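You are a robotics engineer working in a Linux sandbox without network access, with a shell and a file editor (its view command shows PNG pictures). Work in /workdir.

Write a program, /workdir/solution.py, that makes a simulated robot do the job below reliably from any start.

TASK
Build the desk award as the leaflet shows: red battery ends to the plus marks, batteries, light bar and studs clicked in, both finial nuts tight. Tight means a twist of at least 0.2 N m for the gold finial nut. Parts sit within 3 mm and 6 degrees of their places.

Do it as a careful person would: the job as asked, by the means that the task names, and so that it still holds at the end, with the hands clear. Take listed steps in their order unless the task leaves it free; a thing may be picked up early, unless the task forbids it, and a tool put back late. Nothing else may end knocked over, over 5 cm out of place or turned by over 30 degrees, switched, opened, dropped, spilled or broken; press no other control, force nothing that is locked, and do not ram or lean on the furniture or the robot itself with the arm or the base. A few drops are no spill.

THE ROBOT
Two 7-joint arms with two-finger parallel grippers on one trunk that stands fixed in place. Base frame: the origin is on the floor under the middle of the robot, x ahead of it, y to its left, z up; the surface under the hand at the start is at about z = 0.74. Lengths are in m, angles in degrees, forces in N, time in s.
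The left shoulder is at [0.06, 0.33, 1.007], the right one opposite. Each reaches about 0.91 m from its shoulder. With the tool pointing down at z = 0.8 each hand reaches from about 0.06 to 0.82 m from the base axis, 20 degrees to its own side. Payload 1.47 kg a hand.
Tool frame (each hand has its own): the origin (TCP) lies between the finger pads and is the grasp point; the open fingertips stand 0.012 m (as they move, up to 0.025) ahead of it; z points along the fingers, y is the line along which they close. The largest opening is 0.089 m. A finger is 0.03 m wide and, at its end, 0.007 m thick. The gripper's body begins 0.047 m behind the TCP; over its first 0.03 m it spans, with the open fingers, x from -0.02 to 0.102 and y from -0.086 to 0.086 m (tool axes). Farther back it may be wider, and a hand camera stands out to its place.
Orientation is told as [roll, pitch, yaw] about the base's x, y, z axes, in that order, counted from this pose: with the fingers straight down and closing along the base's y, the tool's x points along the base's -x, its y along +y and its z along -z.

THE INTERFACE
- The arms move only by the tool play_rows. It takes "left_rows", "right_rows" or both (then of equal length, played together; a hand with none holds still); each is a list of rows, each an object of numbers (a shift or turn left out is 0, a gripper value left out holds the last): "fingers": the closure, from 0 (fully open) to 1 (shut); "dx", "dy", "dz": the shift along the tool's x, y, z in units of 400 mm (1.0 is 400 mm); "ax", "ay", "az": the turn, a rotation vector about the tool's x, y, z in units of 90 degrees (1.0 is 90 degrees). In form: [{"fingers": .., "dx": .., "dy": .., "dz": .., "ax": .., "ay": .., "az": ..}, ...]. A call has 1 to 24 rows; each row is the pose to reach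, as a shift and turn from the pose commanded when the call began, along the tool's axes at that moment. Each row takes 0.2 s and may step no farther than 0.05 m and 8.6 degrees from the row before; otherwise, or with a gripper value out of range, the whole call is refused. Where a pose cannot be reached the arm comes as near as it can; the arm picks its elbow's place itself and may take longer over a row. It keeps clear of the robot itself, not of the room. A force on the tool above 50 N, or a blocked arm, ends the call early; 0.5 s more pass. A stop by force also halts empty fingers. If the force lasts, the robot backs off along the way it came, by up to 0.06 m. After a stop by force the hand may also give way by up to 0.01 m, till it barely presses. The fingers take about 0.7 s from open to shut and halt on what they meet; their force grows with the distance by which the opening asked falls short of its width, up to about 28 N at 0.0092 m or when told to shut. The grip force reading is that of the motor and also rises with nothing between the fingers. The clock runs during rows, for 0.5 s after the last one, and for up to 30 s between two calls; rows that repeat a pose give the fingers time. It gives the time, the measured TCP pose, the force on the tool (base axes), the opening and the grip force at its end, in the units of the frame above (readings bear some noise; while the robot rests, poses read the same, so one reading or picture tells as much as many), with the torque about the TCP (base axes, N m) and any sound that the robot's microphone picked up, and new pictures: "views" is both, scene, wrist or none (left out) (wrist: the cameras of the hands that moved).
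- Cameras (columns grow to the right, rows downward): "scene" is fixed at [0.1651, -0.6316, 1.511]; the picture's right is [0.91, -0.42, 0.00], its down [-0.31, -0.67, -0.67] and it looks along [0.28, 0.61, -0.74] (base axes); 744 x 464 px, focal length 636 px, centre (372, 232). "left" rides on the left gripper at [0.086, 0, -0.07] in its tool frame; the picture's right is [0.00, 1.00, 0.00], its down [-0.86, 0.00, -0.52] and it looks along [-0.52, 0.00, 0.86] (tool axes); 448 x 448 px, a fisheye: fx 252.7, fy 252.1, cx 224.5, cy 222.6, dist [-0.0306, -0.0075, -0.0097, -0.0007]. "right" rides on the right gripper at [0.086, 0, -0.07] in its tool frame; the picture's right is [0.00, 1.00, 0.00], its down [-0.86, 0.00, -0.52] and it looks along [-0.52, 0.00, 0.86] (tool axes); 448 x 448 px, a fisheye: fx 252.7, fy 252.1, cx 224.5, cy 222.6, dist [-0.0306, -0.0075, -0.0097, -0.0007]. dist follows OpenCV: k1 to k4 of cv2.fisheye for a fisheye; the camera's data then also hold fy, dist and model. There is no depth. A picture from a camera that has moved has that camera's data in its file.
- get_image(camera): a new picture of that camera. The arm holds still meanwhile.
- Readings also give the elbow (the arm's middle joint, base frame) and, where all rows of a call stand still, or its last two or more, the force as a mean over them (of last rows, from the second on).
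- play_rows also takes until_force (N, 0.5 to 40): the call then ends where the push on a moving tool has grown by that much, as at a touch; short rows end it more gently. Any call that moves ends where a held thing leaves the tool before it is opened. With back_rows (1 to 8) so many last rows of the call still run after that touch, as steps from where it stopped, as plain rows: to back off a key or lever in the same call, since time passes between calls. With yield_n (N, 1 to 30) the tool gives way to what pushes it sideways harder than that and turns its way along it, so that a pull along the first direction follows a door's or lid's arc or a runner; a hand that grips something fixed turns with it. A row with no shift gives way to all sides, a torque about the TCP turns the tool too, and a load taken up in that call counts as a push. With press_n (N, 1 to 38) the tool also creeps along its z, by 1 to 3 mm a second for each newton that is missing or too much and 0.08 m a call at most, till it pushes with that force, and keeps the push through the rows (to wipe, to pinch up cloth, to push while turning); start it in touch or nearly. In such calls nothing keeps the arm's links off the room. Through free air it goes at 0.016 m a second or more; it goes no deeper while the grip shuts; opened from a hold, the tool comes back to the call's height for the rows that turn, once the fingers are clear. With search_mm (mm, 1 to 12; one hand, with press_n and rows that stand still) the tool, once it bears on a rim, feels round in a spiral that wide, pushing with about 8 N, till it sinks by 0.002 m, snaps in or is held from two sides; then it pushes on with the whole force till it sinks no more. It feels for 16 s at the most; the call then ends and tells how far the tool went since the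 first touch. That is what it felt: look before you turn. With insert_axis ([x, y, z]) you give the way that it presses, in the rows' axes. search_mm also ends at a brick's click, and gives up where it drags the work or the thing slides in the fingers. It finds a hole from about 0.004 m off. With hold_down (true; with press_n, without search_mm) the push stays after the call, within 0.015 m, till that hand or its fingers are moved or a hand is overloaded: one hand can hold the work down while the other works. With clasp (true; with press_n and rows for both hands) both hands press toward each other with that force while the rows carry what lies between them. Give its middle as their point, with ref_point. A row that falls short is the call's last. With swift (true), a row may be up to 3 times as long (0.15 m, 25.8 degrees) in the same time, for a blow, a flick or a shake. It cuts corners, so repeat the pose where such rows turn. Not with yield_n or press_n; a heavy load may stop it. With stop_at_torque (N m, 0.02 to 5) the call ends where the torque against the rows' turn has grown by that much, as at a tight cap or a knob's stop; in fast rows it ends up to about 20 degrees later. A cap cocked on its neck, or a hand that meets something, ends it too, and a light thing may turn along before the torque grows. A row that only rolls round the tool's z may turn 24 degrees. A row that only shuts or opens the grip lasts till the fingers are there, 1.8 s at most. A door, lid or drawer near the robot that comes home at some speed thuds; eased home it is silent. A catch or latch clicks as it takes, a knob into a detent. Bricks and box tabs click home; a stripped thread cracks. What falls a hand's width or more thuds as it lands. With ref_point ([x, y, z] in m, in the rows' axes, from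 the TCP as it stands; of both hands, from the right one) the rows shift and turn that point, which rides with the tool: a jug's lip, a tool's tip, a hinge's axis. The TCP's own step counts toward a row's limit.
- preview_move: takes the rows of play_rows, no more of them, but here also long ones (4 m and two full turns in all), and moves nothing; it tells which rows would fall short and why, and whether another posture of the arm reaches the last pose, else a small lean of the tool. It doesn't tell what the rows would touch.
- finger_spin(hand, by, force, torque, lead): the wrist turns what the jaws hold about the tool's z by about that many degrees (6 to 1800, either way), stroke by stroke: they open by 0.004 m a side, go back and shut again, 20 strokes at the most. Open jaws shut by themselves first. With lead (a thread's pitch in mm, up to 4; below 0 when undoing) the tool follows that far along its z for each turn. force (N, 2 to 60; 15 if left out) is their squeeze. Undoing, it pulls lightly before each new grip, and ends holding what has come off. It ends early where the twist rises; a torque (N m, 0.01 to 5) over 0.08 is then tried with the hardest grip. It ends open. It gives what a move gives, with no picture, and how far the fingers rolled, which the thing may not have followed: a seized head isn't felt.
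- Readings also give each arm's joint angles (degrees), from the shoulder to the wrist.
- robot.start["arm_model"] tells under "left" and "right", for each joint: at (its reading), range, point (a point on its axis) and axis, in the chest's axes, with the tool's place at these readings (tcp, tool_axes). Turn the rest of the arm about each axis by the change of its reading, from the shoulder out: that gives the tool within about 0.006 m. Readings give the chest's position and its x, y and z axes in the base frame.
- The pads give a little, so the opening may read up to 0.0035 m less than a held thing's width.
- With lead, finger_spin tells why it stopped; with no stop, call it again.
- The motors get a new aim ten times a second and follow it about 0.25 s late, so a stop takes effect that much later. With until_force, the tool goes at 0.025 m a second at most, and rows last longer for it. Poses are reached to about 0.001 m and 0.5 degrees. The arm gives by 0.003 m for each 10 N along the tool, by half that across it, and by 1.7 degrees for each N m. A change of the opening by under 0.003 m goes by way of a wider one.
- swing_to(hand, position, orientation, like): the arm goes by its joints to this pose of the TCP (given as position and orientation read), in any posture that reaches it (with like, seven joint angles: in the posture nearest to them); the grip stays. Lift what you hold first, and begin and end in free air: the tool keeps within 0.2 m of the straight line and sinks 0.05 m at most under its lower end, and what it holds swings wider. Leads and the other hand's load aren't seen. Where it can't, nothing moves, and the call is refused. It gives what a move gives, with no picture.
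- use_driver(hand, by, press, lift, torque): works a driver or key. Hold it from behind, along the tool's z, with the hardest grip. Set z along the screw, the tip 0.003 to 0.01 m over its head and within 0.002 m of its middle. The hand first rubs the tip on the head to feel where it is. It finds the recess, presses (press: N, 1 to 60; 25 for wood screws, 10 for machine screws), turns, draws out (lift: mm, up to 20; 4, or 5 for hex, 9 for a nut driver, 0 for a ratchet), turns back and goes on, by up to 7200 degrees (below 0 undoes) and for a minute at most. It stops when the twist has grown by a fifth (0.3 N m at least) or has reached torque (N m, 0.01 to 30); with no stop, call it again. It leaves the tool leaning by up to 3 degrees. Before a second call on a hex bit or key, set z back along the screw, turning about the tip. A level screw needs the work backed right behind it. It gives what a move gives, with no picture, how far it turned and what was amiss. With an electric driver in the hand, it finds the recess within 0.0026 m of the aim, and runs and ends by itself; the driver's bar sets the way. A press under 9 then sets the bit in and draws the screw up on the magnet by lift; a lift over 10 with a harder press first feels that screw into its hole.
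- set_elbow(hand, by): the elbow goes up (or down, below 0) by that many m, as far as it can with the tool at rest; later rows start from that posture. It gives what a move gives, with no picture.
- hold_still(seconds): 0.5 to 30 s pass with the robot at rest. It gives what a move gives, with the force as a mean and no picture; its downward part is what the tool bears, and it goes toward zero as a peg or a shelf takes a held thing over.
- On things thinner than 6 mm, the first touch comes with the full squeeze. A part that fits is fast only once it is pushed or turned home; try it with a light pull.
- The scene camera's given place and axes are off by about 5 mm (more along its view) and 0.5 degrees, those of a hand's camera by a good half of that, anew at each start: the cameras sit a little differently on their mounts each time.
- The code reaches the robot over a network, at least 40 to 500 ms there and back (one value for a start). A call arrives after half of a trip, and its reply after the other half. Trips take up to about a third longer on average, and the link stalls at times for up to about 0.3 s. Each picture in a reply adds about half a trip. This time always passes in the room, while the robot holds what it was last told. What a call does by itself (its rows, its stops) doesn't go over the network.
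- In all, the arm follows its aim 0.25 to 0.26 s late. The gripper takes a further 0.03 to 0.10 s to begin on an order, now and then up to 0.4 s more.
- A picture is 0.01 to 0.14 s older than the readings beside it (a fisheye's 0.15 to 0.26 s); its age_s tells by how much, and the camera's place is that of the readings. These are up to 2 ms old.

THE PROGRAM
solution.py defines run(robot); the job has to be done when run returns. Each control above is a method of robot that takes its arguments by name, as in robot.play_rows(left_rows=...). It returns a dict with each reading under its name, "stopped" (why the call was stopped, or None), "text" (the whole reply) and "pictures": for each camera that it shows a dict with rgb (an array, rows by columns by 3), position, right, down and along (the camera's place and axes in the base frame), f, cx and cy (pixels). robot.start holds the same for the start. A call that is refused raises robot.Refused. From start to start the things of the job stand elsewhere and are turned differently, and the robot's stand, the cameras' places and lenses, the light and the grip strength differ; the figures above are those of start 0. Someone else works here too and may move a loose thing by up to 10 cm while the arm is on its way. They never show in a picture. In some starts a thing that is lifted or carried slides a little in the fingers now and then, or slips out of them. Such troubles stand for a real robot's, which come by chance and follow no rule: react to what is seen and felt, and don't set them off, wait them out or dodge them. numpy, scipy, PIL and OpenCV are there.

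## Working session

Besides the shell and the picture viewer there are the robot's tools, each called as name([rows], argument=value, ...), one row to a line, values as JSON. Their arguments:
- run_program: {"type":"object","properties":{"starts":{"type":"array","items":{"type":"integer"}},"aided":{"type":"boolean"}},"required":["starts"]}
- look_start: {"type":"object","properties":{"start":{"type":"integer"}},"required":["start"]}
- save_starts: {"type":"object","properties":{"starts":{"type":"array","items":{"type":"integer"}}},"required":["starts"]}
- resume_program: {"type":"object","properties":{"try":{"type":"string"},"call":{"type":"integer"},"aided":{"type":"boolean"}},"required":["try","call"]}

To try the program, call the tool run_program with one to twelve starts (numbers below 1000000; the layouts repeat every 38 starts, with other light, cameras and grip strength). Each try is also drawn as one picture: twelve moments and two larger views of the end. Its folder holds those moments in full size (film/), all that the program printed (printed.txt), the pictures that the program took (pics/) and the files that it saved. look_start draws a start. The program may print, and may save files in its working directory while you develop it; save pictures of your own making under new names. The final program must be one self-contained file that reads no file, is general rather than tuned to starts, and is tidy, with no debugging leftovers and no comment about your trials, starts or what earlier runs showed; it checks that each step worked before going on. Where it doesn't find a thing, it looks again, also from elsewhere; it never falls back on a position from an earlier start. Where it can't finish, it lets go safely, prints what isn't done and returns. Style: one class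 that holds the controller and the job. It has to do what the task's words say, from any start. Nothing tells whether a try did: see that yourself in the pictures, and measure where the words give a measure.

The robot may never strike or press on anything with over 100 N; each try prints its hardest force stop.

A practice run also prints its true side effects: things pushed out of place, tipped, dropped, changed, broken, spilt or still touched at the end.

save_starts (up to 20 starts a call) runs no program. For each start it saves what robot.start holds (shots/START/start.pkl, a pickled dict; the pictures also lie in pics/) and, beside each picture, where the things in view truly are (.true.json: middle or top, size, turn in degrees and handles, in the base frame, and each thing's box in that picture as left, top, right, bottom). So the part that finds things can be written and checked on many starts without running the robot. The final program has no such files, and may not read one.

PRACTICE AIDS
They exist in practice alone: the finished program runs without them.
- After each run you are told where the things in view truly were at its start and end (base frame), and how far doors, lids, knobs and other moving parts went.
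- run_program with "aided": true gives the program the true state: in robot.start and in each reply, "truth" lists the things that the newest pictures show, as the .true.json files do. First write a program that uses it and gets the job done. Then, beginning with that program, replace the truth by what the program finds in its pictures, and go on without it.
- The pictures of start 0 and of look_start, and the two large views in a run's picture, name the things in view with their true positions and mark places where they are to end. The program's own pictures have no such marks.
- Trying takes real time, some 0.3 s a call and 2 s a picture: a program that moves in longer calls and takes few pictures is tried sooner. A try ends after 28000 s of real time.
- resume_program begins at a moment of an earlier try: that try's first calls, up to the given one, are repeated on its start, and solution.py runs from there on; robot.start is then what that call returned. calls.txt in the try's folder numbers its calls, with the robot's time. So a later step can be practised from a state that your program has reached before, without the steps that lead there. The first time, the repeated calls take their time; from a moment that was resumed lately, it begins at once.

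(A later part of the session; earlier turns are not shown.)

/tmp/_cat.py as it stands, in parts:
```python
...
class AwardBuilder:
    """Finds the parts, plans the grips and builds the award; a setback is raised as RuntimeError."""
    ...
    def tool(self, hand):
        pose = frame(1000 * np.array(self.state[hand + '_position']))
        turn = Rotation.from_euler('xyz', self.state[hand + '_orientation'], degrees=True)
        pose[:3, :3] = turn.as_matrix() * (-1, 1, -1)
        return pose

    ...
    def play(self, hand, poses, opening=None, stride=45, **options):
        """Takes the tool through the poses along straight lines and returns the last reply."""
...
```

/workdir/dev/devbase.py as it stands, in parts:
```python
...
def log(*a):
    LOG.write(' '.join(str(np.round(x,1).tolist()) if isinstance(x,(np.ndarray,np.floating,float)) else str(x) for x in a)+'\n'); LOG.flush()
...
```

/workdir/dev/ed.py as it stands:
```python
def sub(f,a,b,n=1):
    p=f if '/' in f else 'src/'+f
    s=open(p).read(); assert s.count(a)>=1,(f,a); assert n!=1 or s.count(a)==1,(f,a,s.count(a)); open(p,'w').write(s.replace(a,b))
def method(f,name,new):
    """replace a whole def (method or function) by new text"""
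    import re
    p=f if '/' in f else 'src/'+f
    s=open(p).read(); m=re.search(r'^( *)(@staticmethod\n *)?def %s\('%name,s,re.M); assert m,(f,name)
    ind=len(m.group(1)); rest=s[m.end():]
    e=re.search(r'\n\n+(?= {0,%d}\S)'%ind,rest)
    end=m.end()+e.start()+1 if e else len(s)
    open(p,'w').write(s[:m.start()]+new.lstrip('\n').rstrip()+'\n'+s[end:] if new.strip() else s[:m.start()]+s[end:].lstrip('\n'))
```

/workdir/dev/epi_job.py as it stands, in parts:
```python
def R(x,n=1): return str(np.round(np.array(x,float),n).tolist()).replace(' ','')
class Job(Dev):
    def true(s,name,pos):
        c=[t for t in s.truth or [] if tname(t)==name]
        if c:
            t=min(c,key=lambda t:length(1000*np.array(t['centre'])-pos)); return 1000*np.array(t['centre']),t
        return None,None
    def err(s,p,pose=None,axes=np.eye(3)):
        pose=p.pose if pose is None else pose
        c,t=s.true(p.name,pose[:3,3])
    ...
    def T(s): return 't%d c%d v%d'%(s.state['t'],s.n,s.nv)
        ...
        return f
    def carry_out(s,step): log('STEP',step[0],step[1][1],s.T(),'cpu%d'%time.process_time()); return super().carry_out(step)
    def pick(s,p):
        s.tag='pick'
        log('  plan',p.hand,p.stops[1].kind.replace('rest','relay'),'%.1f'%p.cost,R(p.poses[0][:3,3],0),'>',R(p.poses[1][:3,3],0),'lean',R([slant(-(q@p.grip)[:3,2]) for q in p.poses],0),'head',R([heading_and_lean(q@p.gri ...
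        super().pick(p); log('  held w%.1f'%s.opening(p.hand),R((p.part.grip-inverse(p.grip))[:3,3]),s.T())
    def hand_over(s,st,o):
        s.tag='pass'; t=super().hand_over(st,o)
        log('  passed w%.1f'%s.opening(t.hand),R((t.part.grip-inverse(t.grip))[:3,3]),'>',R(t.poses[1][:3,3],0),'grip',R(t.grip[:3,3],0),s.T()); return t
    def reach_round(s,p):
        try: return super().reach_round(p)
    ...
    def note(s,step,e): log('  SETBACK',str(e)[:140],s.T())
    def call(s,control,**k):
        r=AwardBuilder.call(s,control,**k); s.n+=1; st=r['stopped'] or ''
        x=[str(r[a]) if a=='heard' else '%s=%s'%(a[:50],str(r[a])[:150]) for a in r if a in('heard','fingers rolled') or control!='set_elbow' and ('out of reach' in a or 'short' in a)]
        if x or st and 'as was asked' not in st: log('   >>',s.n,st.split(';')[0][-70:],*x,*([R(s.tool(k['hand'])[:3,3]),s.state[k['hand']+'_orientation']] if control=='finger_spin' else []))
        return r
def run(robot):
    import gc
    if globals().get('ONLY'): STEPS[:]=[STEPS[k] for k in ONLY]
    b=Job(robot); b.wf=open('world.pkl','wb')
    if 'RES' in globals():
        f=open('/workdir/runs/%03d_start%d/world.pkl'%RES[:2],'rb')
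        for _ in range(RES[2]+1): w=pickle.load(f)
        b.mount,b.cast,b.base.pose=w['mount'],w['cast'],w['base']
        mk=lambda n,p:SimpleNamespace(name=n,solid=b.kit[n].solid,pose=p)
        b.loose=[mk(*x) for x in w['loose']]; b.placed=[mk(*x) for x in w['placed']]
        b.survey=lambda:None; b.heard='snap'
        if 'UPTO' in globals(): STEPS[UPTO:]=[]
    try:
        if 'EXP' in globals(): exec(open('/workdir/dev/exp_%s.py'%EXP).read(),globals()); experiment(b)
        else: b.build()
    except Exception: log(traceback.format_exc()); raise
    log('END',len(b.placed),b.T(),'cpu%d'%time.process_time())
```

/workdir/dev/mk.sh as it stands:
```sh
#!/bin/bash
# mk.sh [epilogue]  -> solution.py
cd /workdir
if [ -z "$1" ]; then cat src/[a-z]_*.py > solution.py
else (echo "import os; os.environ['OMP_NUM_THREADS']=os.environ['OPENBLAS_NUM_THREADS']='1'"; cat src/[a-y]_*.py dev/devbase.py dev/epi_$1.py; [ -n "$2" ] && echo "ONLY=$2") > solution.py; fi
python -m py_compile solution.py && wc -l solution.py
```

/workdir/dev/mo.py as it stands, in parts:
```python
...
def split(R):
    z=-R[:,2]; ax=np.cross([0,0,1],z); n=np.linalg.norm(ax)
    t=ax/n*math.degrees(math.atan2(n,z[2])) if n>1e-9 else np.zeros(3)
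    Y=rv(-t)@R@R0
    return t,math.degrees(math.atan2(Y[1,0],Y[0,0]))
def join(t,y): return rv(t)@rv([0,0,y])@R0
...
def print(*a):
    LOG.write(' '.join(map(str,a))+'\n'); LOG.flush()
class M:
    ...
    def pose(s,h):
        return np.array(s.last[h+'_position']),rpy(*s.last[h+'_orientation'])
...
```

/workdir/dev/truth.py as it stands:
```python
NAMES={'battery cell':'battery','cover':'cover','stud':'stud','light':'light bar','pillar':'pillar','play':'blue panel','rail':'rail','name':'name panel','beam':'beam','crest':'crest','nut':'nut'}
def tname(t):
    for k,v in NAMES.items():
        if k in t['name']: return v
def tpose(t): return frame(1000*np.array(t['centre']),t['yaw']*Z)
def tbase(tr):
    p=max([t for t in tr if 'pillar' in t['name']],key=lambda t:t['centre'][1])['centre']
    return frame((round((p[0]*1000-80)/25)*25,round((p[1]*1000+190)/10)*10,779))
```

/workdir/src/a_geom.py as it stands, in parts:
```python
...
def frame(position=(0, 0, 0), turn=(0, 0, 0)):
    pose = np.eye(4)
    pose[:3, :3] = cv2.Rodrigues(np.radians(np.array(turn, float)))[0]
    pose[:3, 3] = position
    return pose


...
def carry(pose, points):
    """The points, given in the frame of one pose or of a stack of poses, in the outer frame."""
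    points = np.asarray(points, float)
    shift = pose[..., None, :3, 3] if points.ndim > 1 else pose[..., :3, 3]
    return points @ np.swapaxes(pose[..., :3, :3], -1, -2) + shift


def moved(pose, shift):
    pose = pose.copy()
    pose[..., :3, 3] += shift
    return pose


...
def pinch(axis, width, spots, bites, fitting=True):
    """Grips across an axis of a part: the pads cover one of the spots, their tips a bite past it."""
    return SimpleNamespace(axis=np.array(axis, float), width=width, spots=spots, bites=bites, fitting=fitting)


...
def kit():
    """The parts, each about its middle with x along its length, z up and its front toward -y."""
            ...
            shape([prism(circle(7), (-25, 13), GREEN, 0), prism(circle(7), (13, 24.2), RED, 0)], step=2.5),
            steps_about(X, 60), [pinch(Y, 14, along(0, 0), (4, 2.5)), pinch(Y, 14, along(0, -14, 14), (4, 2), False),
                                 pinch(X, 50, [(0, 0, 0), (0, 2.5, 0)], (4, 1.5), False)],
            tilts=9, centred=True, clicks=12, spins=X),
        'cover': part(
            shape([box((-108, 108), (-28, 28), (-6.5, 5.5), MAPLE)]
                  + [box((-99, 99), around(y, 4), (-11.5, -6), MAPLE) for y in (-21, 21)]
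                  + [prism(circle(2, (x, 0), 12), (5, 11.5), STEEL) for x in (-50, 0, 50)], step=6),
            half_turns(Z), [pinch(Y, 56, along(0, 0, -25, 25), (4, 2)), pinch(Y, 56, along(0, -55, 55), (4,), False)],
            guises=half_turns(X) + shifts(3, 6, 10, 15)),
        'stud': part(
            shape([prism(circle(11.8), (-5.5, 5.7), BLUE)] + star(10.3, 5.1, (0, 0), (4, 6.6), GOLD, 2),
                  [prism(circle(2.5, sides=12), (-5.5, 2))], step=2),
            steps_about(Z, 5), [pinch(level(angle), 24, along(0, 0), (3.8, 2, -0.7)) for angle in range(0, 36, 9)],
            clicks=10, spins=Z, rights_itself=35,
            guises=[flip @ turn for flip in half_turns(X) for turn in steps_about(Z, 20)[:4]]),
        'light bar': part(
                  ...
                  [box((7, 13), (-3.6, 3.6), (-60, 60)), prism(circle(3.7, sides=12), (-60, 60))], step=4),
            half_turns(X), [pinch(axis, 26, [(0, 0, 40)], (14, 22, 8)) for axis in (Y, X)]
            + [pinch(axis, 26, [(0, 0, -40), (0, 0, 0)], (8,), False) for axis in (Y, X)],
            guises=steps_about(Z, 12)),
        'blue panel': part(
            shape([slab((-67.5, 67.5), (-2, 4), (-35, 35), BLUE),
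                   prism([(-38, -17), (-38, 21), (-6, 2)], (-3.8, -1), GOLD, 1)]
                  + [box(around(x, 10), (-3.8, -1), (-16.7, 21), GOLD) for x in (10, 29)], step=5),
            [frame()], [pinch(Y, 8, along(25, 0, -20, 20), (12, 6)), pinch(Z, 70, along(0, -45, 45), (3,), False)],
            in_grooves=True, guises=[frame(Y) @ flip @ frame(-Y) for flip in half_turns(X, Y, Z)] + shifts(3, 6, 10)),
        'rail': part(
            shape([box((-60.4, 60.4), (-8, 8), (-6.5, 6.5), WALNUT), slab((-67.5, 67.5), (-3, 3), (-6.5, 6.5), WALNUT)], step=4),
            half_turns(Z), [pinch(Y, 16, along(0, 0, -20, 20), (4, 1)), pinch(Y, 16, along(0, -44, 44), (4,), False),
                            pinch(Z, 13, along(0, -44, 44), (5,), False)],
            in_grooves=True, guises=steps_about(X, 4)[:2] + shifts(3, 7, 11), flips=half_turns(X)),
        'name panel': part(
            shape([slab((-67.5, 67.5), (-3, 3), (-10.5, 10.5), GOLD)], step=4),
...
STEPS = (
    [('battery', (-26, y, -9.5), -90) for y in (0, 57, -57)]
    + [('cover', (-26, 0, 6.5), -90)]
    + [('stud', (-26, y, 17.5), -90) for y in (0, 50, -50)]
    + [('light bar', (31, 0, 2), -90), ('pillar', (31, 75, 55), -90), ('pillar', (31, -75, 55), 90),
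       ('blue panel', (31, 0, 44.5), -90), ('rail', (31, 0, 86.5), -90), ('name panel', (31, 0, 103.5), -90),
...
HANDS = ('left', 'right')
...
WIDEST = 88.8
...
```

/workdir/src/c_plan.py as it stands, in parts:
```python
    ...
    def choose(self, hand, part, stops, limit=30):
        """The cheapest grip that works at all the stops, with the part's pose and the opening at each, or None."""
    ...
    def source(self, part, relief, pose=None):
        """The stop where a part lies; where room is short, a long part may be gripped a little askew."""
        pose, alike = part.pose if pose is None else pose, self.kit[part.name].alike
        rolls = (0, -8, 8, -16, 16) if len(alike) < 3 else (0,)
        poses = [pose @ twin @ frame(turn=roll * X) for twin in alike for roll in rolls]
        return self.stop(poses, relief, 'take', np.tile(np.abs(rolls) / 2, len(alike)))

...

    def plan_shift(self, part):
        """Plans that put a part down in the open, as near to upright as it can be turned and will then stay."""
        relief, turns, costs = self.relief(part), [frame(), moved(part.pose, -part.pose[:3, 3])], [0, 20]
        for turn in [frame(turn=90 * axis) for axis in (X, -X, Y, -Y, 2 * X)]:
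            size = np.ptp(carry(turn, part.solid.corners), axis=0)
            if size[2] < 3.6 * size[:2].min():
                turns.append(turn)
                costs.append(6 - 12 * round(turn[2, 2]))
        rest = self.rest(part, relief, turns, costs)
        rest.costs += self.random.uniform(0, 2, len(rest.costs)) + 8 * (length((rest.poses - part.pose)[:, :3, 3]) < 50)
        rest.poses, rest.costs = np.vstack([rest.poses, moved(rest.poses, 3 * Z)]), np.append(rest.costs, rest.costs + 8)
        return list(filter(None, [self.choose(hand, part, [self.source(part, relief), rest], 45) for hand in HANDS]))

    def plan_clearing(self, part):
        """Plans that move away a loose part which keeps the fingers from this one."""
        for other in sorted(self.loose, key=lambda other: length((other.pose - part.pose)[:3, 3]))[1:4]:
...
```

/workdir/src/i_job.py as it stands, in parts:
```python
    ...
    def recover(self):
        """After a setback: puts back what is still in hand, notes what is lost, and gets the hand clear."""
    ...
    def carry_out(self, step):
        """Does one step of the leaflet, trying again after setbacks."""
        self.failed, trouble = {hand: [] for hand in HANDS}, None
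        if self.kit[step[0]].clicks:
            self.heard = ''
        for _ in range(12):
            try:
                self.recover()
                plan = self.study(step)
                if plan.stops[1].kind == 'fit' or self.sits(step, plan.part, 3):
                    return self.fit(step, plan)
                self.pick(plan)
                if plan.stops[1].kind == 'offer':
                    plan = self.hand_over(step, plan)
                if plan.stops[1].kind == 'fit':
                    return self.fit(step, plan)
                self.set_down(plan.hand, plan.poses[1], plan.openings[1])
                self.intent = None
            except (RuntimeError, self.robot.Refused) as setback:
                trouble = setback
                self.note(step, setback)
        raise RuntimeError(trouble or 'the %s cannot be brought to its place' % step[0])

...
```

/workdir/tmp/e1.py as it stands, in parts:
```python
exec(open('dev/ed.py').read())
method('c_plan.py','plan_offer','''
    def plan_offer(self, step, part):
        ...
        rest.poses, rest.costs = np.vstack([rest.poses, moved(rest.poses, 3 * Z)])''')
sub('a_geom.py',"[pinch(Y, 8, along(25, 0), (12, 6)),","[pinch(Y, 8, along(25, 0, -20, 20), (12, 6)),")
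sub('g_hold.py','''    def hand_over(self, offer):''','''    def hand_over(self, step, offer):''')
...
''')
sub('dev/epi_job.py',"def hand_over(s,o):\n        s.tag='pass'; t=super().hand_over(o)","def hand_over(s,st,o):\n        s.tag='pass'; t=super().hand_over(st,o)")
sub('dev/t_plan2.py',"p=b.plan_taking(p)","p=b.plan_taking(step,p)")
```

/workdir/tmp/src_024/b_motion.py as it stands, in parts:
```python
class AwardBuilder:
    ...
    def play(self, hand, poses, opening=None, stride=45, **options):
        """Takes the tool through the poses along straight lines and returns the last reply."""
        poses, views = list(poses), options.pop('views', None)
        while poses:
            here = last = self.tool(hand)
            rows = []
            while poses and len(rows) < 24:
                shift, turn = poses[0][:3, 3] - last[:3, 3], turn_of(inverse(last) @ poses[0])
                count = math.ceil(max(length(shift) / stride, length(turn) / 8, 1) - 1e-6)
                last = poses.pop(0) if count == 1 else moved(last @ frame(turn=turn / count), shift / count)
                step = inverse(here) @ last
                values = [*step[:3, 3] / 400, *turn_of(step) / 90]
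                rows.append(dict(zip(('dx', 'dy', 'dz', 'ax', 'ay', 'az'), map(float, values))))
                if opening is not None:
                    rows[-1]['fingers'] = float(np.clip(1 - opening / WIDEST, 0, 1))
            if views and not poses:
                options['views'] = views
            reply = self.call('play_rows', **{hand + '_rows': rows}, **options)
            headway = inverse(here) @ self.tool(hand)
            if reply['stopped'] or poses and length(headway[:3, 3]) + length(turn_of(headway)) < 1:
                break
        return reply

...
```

```bash
cd /workdir && python - <<'EOF'
exec(open('dev/ed.py').read())
sub('a_geom.py',"pinch(Z, 70, along(0, -45, 45), (3,), False)","pinch(Z, 70, along(0, -45, 45), (2.8, 1.5), False)")
EOF
dev/par.sh dev/t_tumble.py 38 62 "[3,4,7,8,10,11,12,13,14,15]" > tmp/tb.txt; wc -l tmp/tb.txt; grep -c BAD tmp/tb.txt; grep BAD tmp/tb.txt | cut -c1-200 | head -30
```

```text
456 tmp/tb.txt
68
BAD 38 cover down [-288,247] | rest l 22[15,15] | rest l 20[0,0] | rest r 18[0,0] | rest r 18[0,0] | rest r 18[0,0] | rest r 18[0,0] 8s
BAD 38 stud down [-21,-151] | rest l 19[0,0] | rest r 18[0,0] | rest r 18[0,0] | rest r 18[0,0] | rest r 19[0,0] | rest r 18[0,0] 11s
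BAD 40 cover down [-309,200] | rest l 18[0,0] | rest l 18[0,0] | rest l 18[0,0] | rest l 18[0,0] | rest l 18[0,0] | rest l 18[0,0] 6s
BAD 40 stud down [86,14] | rest l 21[0,0] | rest l 18[0,0] | rest l 18[0,0] | rest l 18[0,0] | rest l 18[0,0] | rest l 18[0,0] 9s
BAD 42 cover down [-73,51] | rest l 19[0,0] | rest l 19[0,0] | rest l 18[0,0] | rest l 19[0,0] | rest l 19[0,0] | rest l 19[0,0] 7s
BAD 42 stud down [47,-253] | rest r 26[30,30] | rest l 18[0,0] | rest l 18[0,0] | rest r 18[0,0] | rest r 18[0,0] | rest r 18[0,0] 11s
BAD 42 blue panel y+ [185,158] | NONE 0s
BAD 42 beam down [-90,67] | NONE 1s
BAD 44 cover down [-77,246] | rest l 20[0,0] | rest l 22[0,0] | rest l 19[0,0] | rest l 21[0,0] | rest l 20[0,0] | rest l 21[0,0] 8s
BAD 44 stud down [-12,-289] | rest r 18[0,0] | rest r 19[0,0] | rest r 19[0,0] | rest r 19[0,0] | rest l 18[0,0] | rest l 19[0,0] 12s
BAD 44 beam down [-85,50] | NONE 1s
BAD 46 cover down [-176,59] | rest r 21[0,0] | rest r 19[0,0] | rest r 19[0,0] | rest r 20[0,0] | rest r 20[0,0] | rest r 20[0,0] 5s
BAD 46 stud down [-151,-84] | rest r 20[15,15] | rest r 18[0,0] | rest r 18[0,0] | rest r 18[0,0] | rest r 19[0,0] | rest r 19[0,0] 12s
BAD 46 nut y+ [87,32] | NONE 1s
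BAD 48 cover down [-137,242] | rest l 19[0,0] | rest l 20[0,0] | rest l 19[0,0] | rest l 18[0,0] | rest l 19[0,0] | rest l 20[0,0] 7s
BAD 48 stud down [-166,-17] | rest r 18[0,0] | rest r 19[0,0] | rest l 18[0,0] | rest l 18[0,0] | rest l 18[0,0] | rest l 18[0,0] 10s
BAD 48 pillar x+ [88,-52] | NONE 1s
BAD 48 blue panel y+ [171,119] | NONE 0s
BAD 50 cover down [-146,235] | rest l 21[0,0] | rest r 18[0,0] | rest r 18[0,0] | rest r 18[0,0] | rest r 18[0,0] | rest r 18[0,0] 7s
BAD 50 stud down [-166,-96] | rest r 18[0,0] | rest r 18[0,0] | rest r 18[0,0] | rest r 18[0,0] | rest r 19[0,0] | rest r 18[0,0] 13s
BAD 52 cover down [-145,235] | rest l 22[15,15] | rest r 21[15,15] | rest r 18[0,0] | rest r 18[0,0] | rest r 18[0,0] | rest r 18[0,0] 9s
BAD 52 stud down [-85,-59] | rest r 19[0,0] | rest r 18[0,0] | rest r 18[0,0] | rest r 18[0,0] | rest r 18[0,0] | rest r 18[0,0] 11s
BAD 52 pillar y+ [107,-84] | NONE 1s
BAD 52 pillar x- [86,-57] | NONE 1s
BAD 54 cover down [-313,319] | rest l 21[15,15] | rest l 18[0,0] | rest l 18[0,0] | rest l 18[0,0] | rest l 18[0,0] | rest l 18[0,0] 9s
BAD 54 stud down [-78,-33] | rest r 21[0,0] | rest r 19[0,0] | rest l 18[0,0] | rest l 18[0,0] | rest l 18[0,0] | rest l 18[0,0] 10s
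BAD 56 cover down [-248,212] | rest l 23[15,15] | rest l 20[0,0] | rest l 20[0,0] | rest l 18[0,0] | rest l 19[0,0] | rest l 20[0,0] 6s
BAD 56 stud down [-195,-176] | rest r 20[15,15] | rest r 19[0,0] | rest r 18[0,0] | rest r 19[0,0] | rest l 18[0,0] | rest l 19[0,0] 11s
BAD 58 cover down [-173,250] | rest l 19[0,0] | rest l 19[0,0] | rest l 18[0,0] | rest l 18[0,0] | rest l 19[0,0] | rest l 18[0,0] 8s
BAD 58 stud down [-78,7] | rest l 20[0,0] | rest r 18[0,0] | rest r 18[0,0] | rest r 18[0,0] | rest r 18[0,0] | rest r 18[0,0] 10s
```

```bash
cd /workdir && cat > dev/tbsum.py <<'EOF'
import re,collections,sys
C=collections.defaultdict(collections.Counter)
for l in open('/workdir/tmp/tb.txt'):
    m=re.match(r'(OK |BAD) \d+ (.*?) (\S+) \[.*?\] \| (.*) \d+s',l)
    if not m: print(l[:200]); continue
    seq=' '.join(x.split()[0] for x in m.group(4).split(' | '))
    C[m.group(2)+' '+m.group(3)][('' if m.group(1)=='OK ' else 'BAD ')+re.sub(r'(rest ){4,}rest','rest*',seq)]+=1
for k,c in C.items(): print(k,dict(c))
EOF
python dev/tbsum.py; grep "BAD" tmp/tb.txt | grep -v "cover down\|stud down" | cut -c5-60 | paste - - 
```

```text
cover down {'BAD rest*': 23, 'BAD NONE': 1}
stud down {'BAD rest*': 24}
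stud y+ {'rest rest fit': 6, 'rest fit': 15, 'rest rest rest fit': 1, 'rest:beam rest fit': 1, 'BAD NONE': 1}
light bar down {'offer >rest offer >rest fit': 6, 'offer >rest offer >fit': 13, 'rest offer >rest offer >rest fit': 1, 'BAD NONE': 1, 'offer >rest rest offer >fit': 2, 'offer >rest rest rest offer >rest fit': 1}
light bar y+ {'offer >fit': 18, 'offer >rest fit': 4, 'rest:beam offer >fit': 1, 'BAD NONE': 1}
pillar y+ {'offer >fit': 2, 'rest fit': 20, 'BAD NONE': 2}
pillar x+ {'rest rest fit': 6, 'rest fit': 14, 'BAD NONE': 2, 'fit': 2}
pillar x- {'rest rest fit': 5, 'rest fit': 18, 'BAD NONE': 1}
blue panel y+ {'offer >fit': 14, 'rest rest rest rest offer >fit': 1, 'BAD NONE': 4, 'rest offer >fit': 1, 'rest:name offer >rest fit': 1, 'offer >rest fit': 2, 'rest rest rest offer >fit': 1}
blue panel y- {'offer >fit': 18, 'rest offer >fit': 3, 'rest:name offer >fit': 1, 'rest:rail rest offer >fit': 1, 'BAD rest* offer >rest': 1}
rail down {'offer >rest offer >fit': 10, 'offer >rest rest offer >fit': 12, 'offer >rest rest rest offer >fit': 1, 'offer >rest offer >rest fit': 1}
rail y+ {'rest offer >fit': 1, 'offer >fit': 21, 'offer >rest fit': 1, 'BAD NONE': 1}
name panel y+ {'offer >fit': 20, 'rest offer >fit': 3, 'BAD NONE': 1}
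name panel y- {'rest offer >fit': 3, 'offer >fit': 20, 'offer >rest fit': 1}
name panel down {'offer >rest offer >fit': 11, 'offer >rest rest offer >fit': 12, 'offer >rest offer >rest fit': 1}
beam down {'offer >rest offer >fit': 13, 'offer >rest rest offer >fit': 6, 'BAD NONE': 3, 'offer >rest rest rest offer >fit': 1, 'offer >rest offer >rest fit': 1}
beam y+ {'offer >fit': 23, 'offer >rest fit': 1}
crest y+ {'offer >fit': 12, 'rest offer >fit': 7, 'rest rest rest rest offer >fit': 2, 'rest rest rest offer >fit': 1, 'rest rest offer >fit': 2}
nut y+ {'rest fit': 19, 'BAD NONE': 2, 'rest rest fit': 3}
42 blue panel y+ [185,158] | NONE 0s	42 beam down [-90,67] | NONE 1s
44 beam down [-85,50] | NONE 1s	46 nut y+ [87,32] | NONE 1s
48 pillar x+ [88,-52] | NONE 1s	48 blue panel y+ [171,119] | NONE 0s
52 pillar y+ [107,-84] | NONE 1s	52 pillar x- [86,-57] | NONE 1s
60 blue panel y+ [-27,38] | NONE 0s	60 nut y+ [90,-24] | NONE 1s
41 pillar x+ [85,-22] | NONE 1s	45 beam down [94,29] | NONE 0s
49 light bar down [118,-113] | NONE 1s	49 blue panel y+ [153,125] | NONE 0s
53 light bar y+ [-75,-19] | NONE 1s	57 pillar y+ [110,-107] | NONE 1s
57 blue panel y- [82,221] | rest l 6[0,0] | rest l 6[0,0	57 name panel y+ [106,-60] | NONE 1s
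59 rail y+ [-77,0] | NONE 0s	61 stud y+ [84,-57] | NONE 1s
```

```bash
cd /workdir && cat > tmp/e2.py <<'EOF'
exec(open('dev/ed.py').read())
method('c_plan.py','plan_shift','''
    def plan_shift(self, part):
        """Plans that put a part down in the open, facing another way and as near to upright as it can be turned and will then stay."""
        relief, turns, costs = self.relief(part), [frame(), moved(part.pose, -part.pose[:3, 3])], [0, 24]
        sides = [90 * axis for axis in (X, -X, Y, -Y, 2 * X)] + [105 * X, 112 * X] * (part.pose[2, 2] < -0.7 and part.name == 'stud')
        for turn in [frame(turn=side) for side in sides]:
            size = np.ptp(carry(turn, part.solid.corners), axis=0)
            if size[2] < 3.6 * size[:2].min():
                turns.append(turn)
                costs.append(6 - 18 * turn[2, 2] ** 3)
        rest = self.rest(part, relief, turns, costs)
        rest.costs += self.random.uniform(0, 2, len(rest.costs)) + 3 * (np.sum(rest.poses[:, :3, :3] * part.pose[:3, :3], (1, 2)) > 1.5)
        rest.poses, rest.costs = np.vstack([rest.poses, moved(rest.poses, 3 * Z)]), np.append(rest.costs, rest.costs + 4)
        return list(filter(None, [self.choose(hand, part, [self.source(part, relief), rest], 50) for hand in HANDS]))
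''')
sub('a_geom.py',"pinch(Y, 56, along(0, -55, 55), (4,), False)],","pinch(Y, 56, along(0, -55, 55), (4,), False),\n                            pinch(Z, 17, along(-3, -25, 25, -75, 75), (-2,), False)],")
EOF
python tmp/e2.py && dev/par.sh dev/t_tumble.py 38 50 "[3,4,14]" > tmp/tb.txt; python dev/tbsum.py; grep "stud down\|cover" tmp/tb.txt | cut -c1-200 | head -14
```

```text
Traceback (most recent call last):

  File "/workdir/dev/t_tumble.py", line 30, in <module>

    for face in CASES[k]: trial(st,k,face,rng)

                          ~~~~~^^^^^^^^^^^^^^^

  File "/workdir/dev/t_tumble.py", line 19, in trial

    p=b.plan(step,[part])

  File "/tmp/_cat.py", line 1017, in plan

    plans = plans or self.plan_shift(part) or self.plan_clearing(part)

                     ~~~~~~~~~~~~~~~^^^^^^

  File "/tmp/_cat.py", line 955, in plan_shift

    sides = [90 * axis for axis in (X, -X, Y, -Y, 2 * X)] + [105 * X, 112 * X] * (part.pose[2, 2] < -0.7 and part.name == 'stud')

                                                            ~~~~~~~~~~~~~~~~~~~^~~~~~~~~~~~~~~~~~~~~~~~~~~~~~~~~~~~~~~~~~~~~~~~~~

TypeError: can't multiply sequence by non-int of type 'numpy.bool'

Traceback (most recent call last):

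  File "/workdir/dev/t_tumble.py", line 30, in <module>

    for face in CASES[k]: trial(st,k,face,rng)

                          ~~~~~^^^^^^^^^^^^^^^

  File "/workdir/dev/t_tumble.py", line 19, in trial

    p=b.plan(step,[part])

  File "/tmp/_cat.py", line 1017, in plan

    plans = plans or self.plan_shift(part) or self.plan_clearing(part)

                     ~~~~~~~~~~~~~~~^^^^^^

  File "/tmp/_cat.py", line 955, in plan_shift

    sides = [90 * axis for axis in (X, -X, Y, -Y, 2 * X)] + [105 * X, 112 * X] * (part.pose[2, 2] < -0.7 and part.name == 'stud')

                                                            ~~~~~~~~~~~~~~~~~~~^~~~~~~~~~~~~~~~~~~~~~~~~~~~~~~~~~~~~~~~~~~~~~~~~~

TypeError: can't multiply sequence by non-int of type 'numpy.bool'

cover down {'rest offer >rest offer >fit': 1, 'BAD NONE': 1, 'offer >rest offer >fit': 1}
stud down {'rest rest fit': 2, 'rest rest rest fit': 1}
stud y+ {'rest fit': 2}
crest y+ {'offer >fit': 1}
OK  38 cover down [-288,247] | rest l 28[15,15] | offer l 25[0,45] | >rest | offer l 13[7,45] | >fit 2s
OK  38 stud down [-21,-151] | rest r 21[15,52] | rest l 16[45,10] | fit l 2[0,0] 3s
BAD 39 cover down [-262,338] | NONE 1s
OK  39 stud down [-75,-48] | rest r 27[0,0] | rest l 16[45,22] | rest l 13[15,41] | fit l 2[0,0] 4s
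OK  41 cover down [-152,227] | offer l 26[0,45] | >rest | offer l 13[7,45] | >fit 1s
OK  41 stud down [-70,-234] | rest r 16[45,22] | rest r 13[15,41] | fit r 3[0,0] 3s
```

```bash
cd /workdir && python - <<'EOF'
exec(open('dev/ed.py').read())
sub('c_plan.py','''        sides = [90 * axis for axis in (X, -X, Y, -Y, 2 * X)] + [105 * X, 112 * X] * (part.pose[2, 2] < -0.7 and part.name == 'stud')
''','''        sides = [90 * axis for axis in (X, -X, Y, -Y, 2 * X)]
        if self.kit[part.name].rights_itself and part.pose[2, 2] < -0.7:
            sides += [105 * X, 112 * X]
''')
EOF
dev/par.sh dev/t_tumble.py 38 54 "[3,4,14]" > tmp/tb.txt; python dev/tbsum.py; grep "stud down\|cover" tmp/tb.txt | cut -c1-160 | head -16
```

```text
cover down {'rest offer >rest offer >fit': 1, 'offer >rest offer >fit': 11, 'BAD NONE': 1, 'offer >rest rest offer >fit': 1, 'BAD offer >rest*': 1, 'offer >rest rest rest rest offer >fit': 1}
stud down {'rest rest fit': 11, 'rest rest rest fit': 4, 'rest rest rest rest fit': 1}
stud y+ {'rest rest fit': 4, 'rest fit': 12}
crest y+ {'rest offer >fit': 9, 'offer >fit': 4, 'rest rest rest offer >fit': 2, 'rest rest offer >fit': 1}
OK  38 cover down [-288,247] | rest l 28[15,15] | offer l 25[0,45] | >rest | offer l 13[7,45] | >fit 3s
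OK  38 stud down [-21,-151] | rest r 21[15,52] | rest l 16[45,10] | fit l 2[0,0] 5s
OK  40 cover down [-309,200] | offer l 25[0,45] | >rest | offer l 13[0,45] | >fit 2s
OK  40 stud down [86,14] | rest l 28[0,0] | rest r 14[45,22] | rest r 13[15,41] | fit r 2[0,0] 8s
OK  42 cover down [-73,51] | offer l 25[0,45] | >rest | offer l 15[7,45] | >fit 2s
OK  42 stud down [47,-253] | rest l 18[60,18] | rest l 13[15,41] | fit r 2[0,0] 3s
OK  44 cover down [-77,246] | offer l 28[0,45] | >rest | offer l 16[7,45] | >fit 2s
OK  44 stud down [-12,-289] | rest r 14[45,22] | rest r 13[15,41] | fit r 2[0,0] 4s
OK  46 cover down [-176,59] | offer l 26[0,45] | >rest | offer l 20[7,45] | >fit 2s
OK  46 stud down [-151,-84] | rest r 19[60,18] | rest r 15[9,55] | fit r 2[0,0] 3s
OK  48 cover down [-137,242] | offer l 25[0,45] | >rest | offer r 22[17,45] | >fit 2s
OK  48 stud down [-166,-17] | rest r 18[14,53] | rest r 9[14,14] | rest r 13[14,41] | fit r 2[0,0] 5s
OK  50 cover down [-146,235] | offer l 25[0,45] | >rest | offer l 24[17,45] | >fit 2s
OK  50 stud down [-166,-96] | rest r 14[45,22] | rest r 7[14,14] | rest r 14[45,13] | fit r 2[0,0] 6s
OK  52 cover down [-145,235] | offer l 28[0,45] | >rest | offer l 18[0,45] | >fit 1s
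OK  52 stud down [-85,-59] | rest r 15[45,22] | rest l 13[15,41] | fit l 2[0,0] 4s
```

```bash
cd /workdir && cat > tmp/e3.py <<'EOF'
exec(open('dev/ed.py').read())
sub('dev/epi_job.py','''    def call(s,control,**k):
        r=AwardBuilder.call(s,control,**k); s.n+=1; st=r['stopped'] or \'\'''','''    armed=False
    def call(s,control,**k):
        h=[h for h in HANDS if s.held[h] and len(k.get(h+'_rows',()))>=5]
        if s.armed and h and s.tag=='hover':
            h=h[0]; rows=k[h+'_rows']; s.armed=False; j=1 if s.rng.random()<.15 else int(s.rng.integers(1,max(2,len(rows)-2)))
            rows=[dict(r,fingers=float(max(0,1-(s.held[h].width+16)/WIDEST))) if i>=j else r for i,r in enumerate(rows[:j+4])]
            s.call('play_rows',**{h+'_rows':rows}); s.play(h,[s.tool(h)]*4,0); log('  DROP row',j,'of',len(k[h+'_rows']))
            return dict(s.state,stopped='FORCED: left the tool')
        r=AwardBuilder.call(s,control,**k); s.n+=1; st=r['stopped'] or \'\'''')
sub('dev/epi_job.py','''    def carry_out(s,step): log('STEP',step[0],step[1][1],s.T(),'cpu%d'%time.process_time()); return super().carry_out(step)''',
'''    def carry_out(s,step):
        log('STEP',step[0],step[1][1],s.T(),'cpu%d'%time.process_time())
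        if 'DROP' not in globals(): return super().carry_out(step)
        s.armed=s.rng.random()<DROP and not (step[0]=='cover' and len(s.placed)==0)
        try: super().carry_out(step)
        except RuntimeError as e:
            log('  GIVEUP',e); s.recover()
            gone={'blue panel':('blue panel','rail','name panel'),'rail':('rail','name panel'),'cover':('cover','stud'),'beam':('beam','crest','nut'),'pillar':[x[0] for x in STEPS]}.get(step[0],())
            STEPS[len(s.placed):]=[x for x in STEPS[len(s.placed)+1:] if x[0] not in gone]; s.heard+=' snap\'''')
sub('dev/epi_job.py','''    if globals().get('ONLY'): STEPS[:]=[STEPS[k] for k in ONLY]
    b=Job(robot);''','''    n=int(os.getcwd().split('start')[-1].split('_')[0])
    if globals().get('ONLY'): STEPS[:]=[STEPS[k] for k in (ONLY(n) if callable(ONLY) else ONLY)]
    b=Job(robot); b.rng=np.random.default_rng(n);''')
sub('src/i_job.py','range(12)','range(16)')
EOF
python tmp/e3.py && grep -n "def missing" -A8 src/f_find.py && dev/mk.sh job "lambda n:range(7) if n%3==0 else [3,*range(7,17)];DROP=0.7"
```

```text
156:    def missing(self):
157-        """The kinds of part of which fewer are known than the award needs."""
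158-        known = [part.name for part in self.loose + self.placed + [load for load in self.held.values() if load]]
159-        return [name for name in self.kit if known.count(name) < sum(step[0] == name for step in STEPS)]
160-
161-    def gather(self, views):
162-        """Searches the pictures for the missing parts; where two claim the same spot, the better backed one gets it."""
163-        finds, second_looks = {}, [False, True]
164-        while True:
1936 solution.py
```

```bash
cd /workdir && python - <<'EOF'
exec(open('dev/ed.py').read())
sub('dev/epi_job.py','''    armed=False
''','''    armed=False
    def missing(s):
        keep=STEPS[:]; STEPS[:]=FULL
        try: return super().missing()
        finally: STEPS[:]=keep
''')
sub('dev/epi_job.py','class Job(Dev):','FULL=STEPS[:]\nclass Job(Dev):')
EOF
dev/mk.sh job "lambda n:range(7) if n%3==0 else [3,*range(7,17)];DROP=0.7" && tail -3 solution.py
```

```text
1941 solution.py
    except Exception: log(traceback.format_exc()); raise
    log('END',len(b.placed),b.T(),'cpu%d'%time.process_time())
ONLY=lambda n:range(7) if n%3==0 else [3,*range(7,17)];DROP=0.7
```

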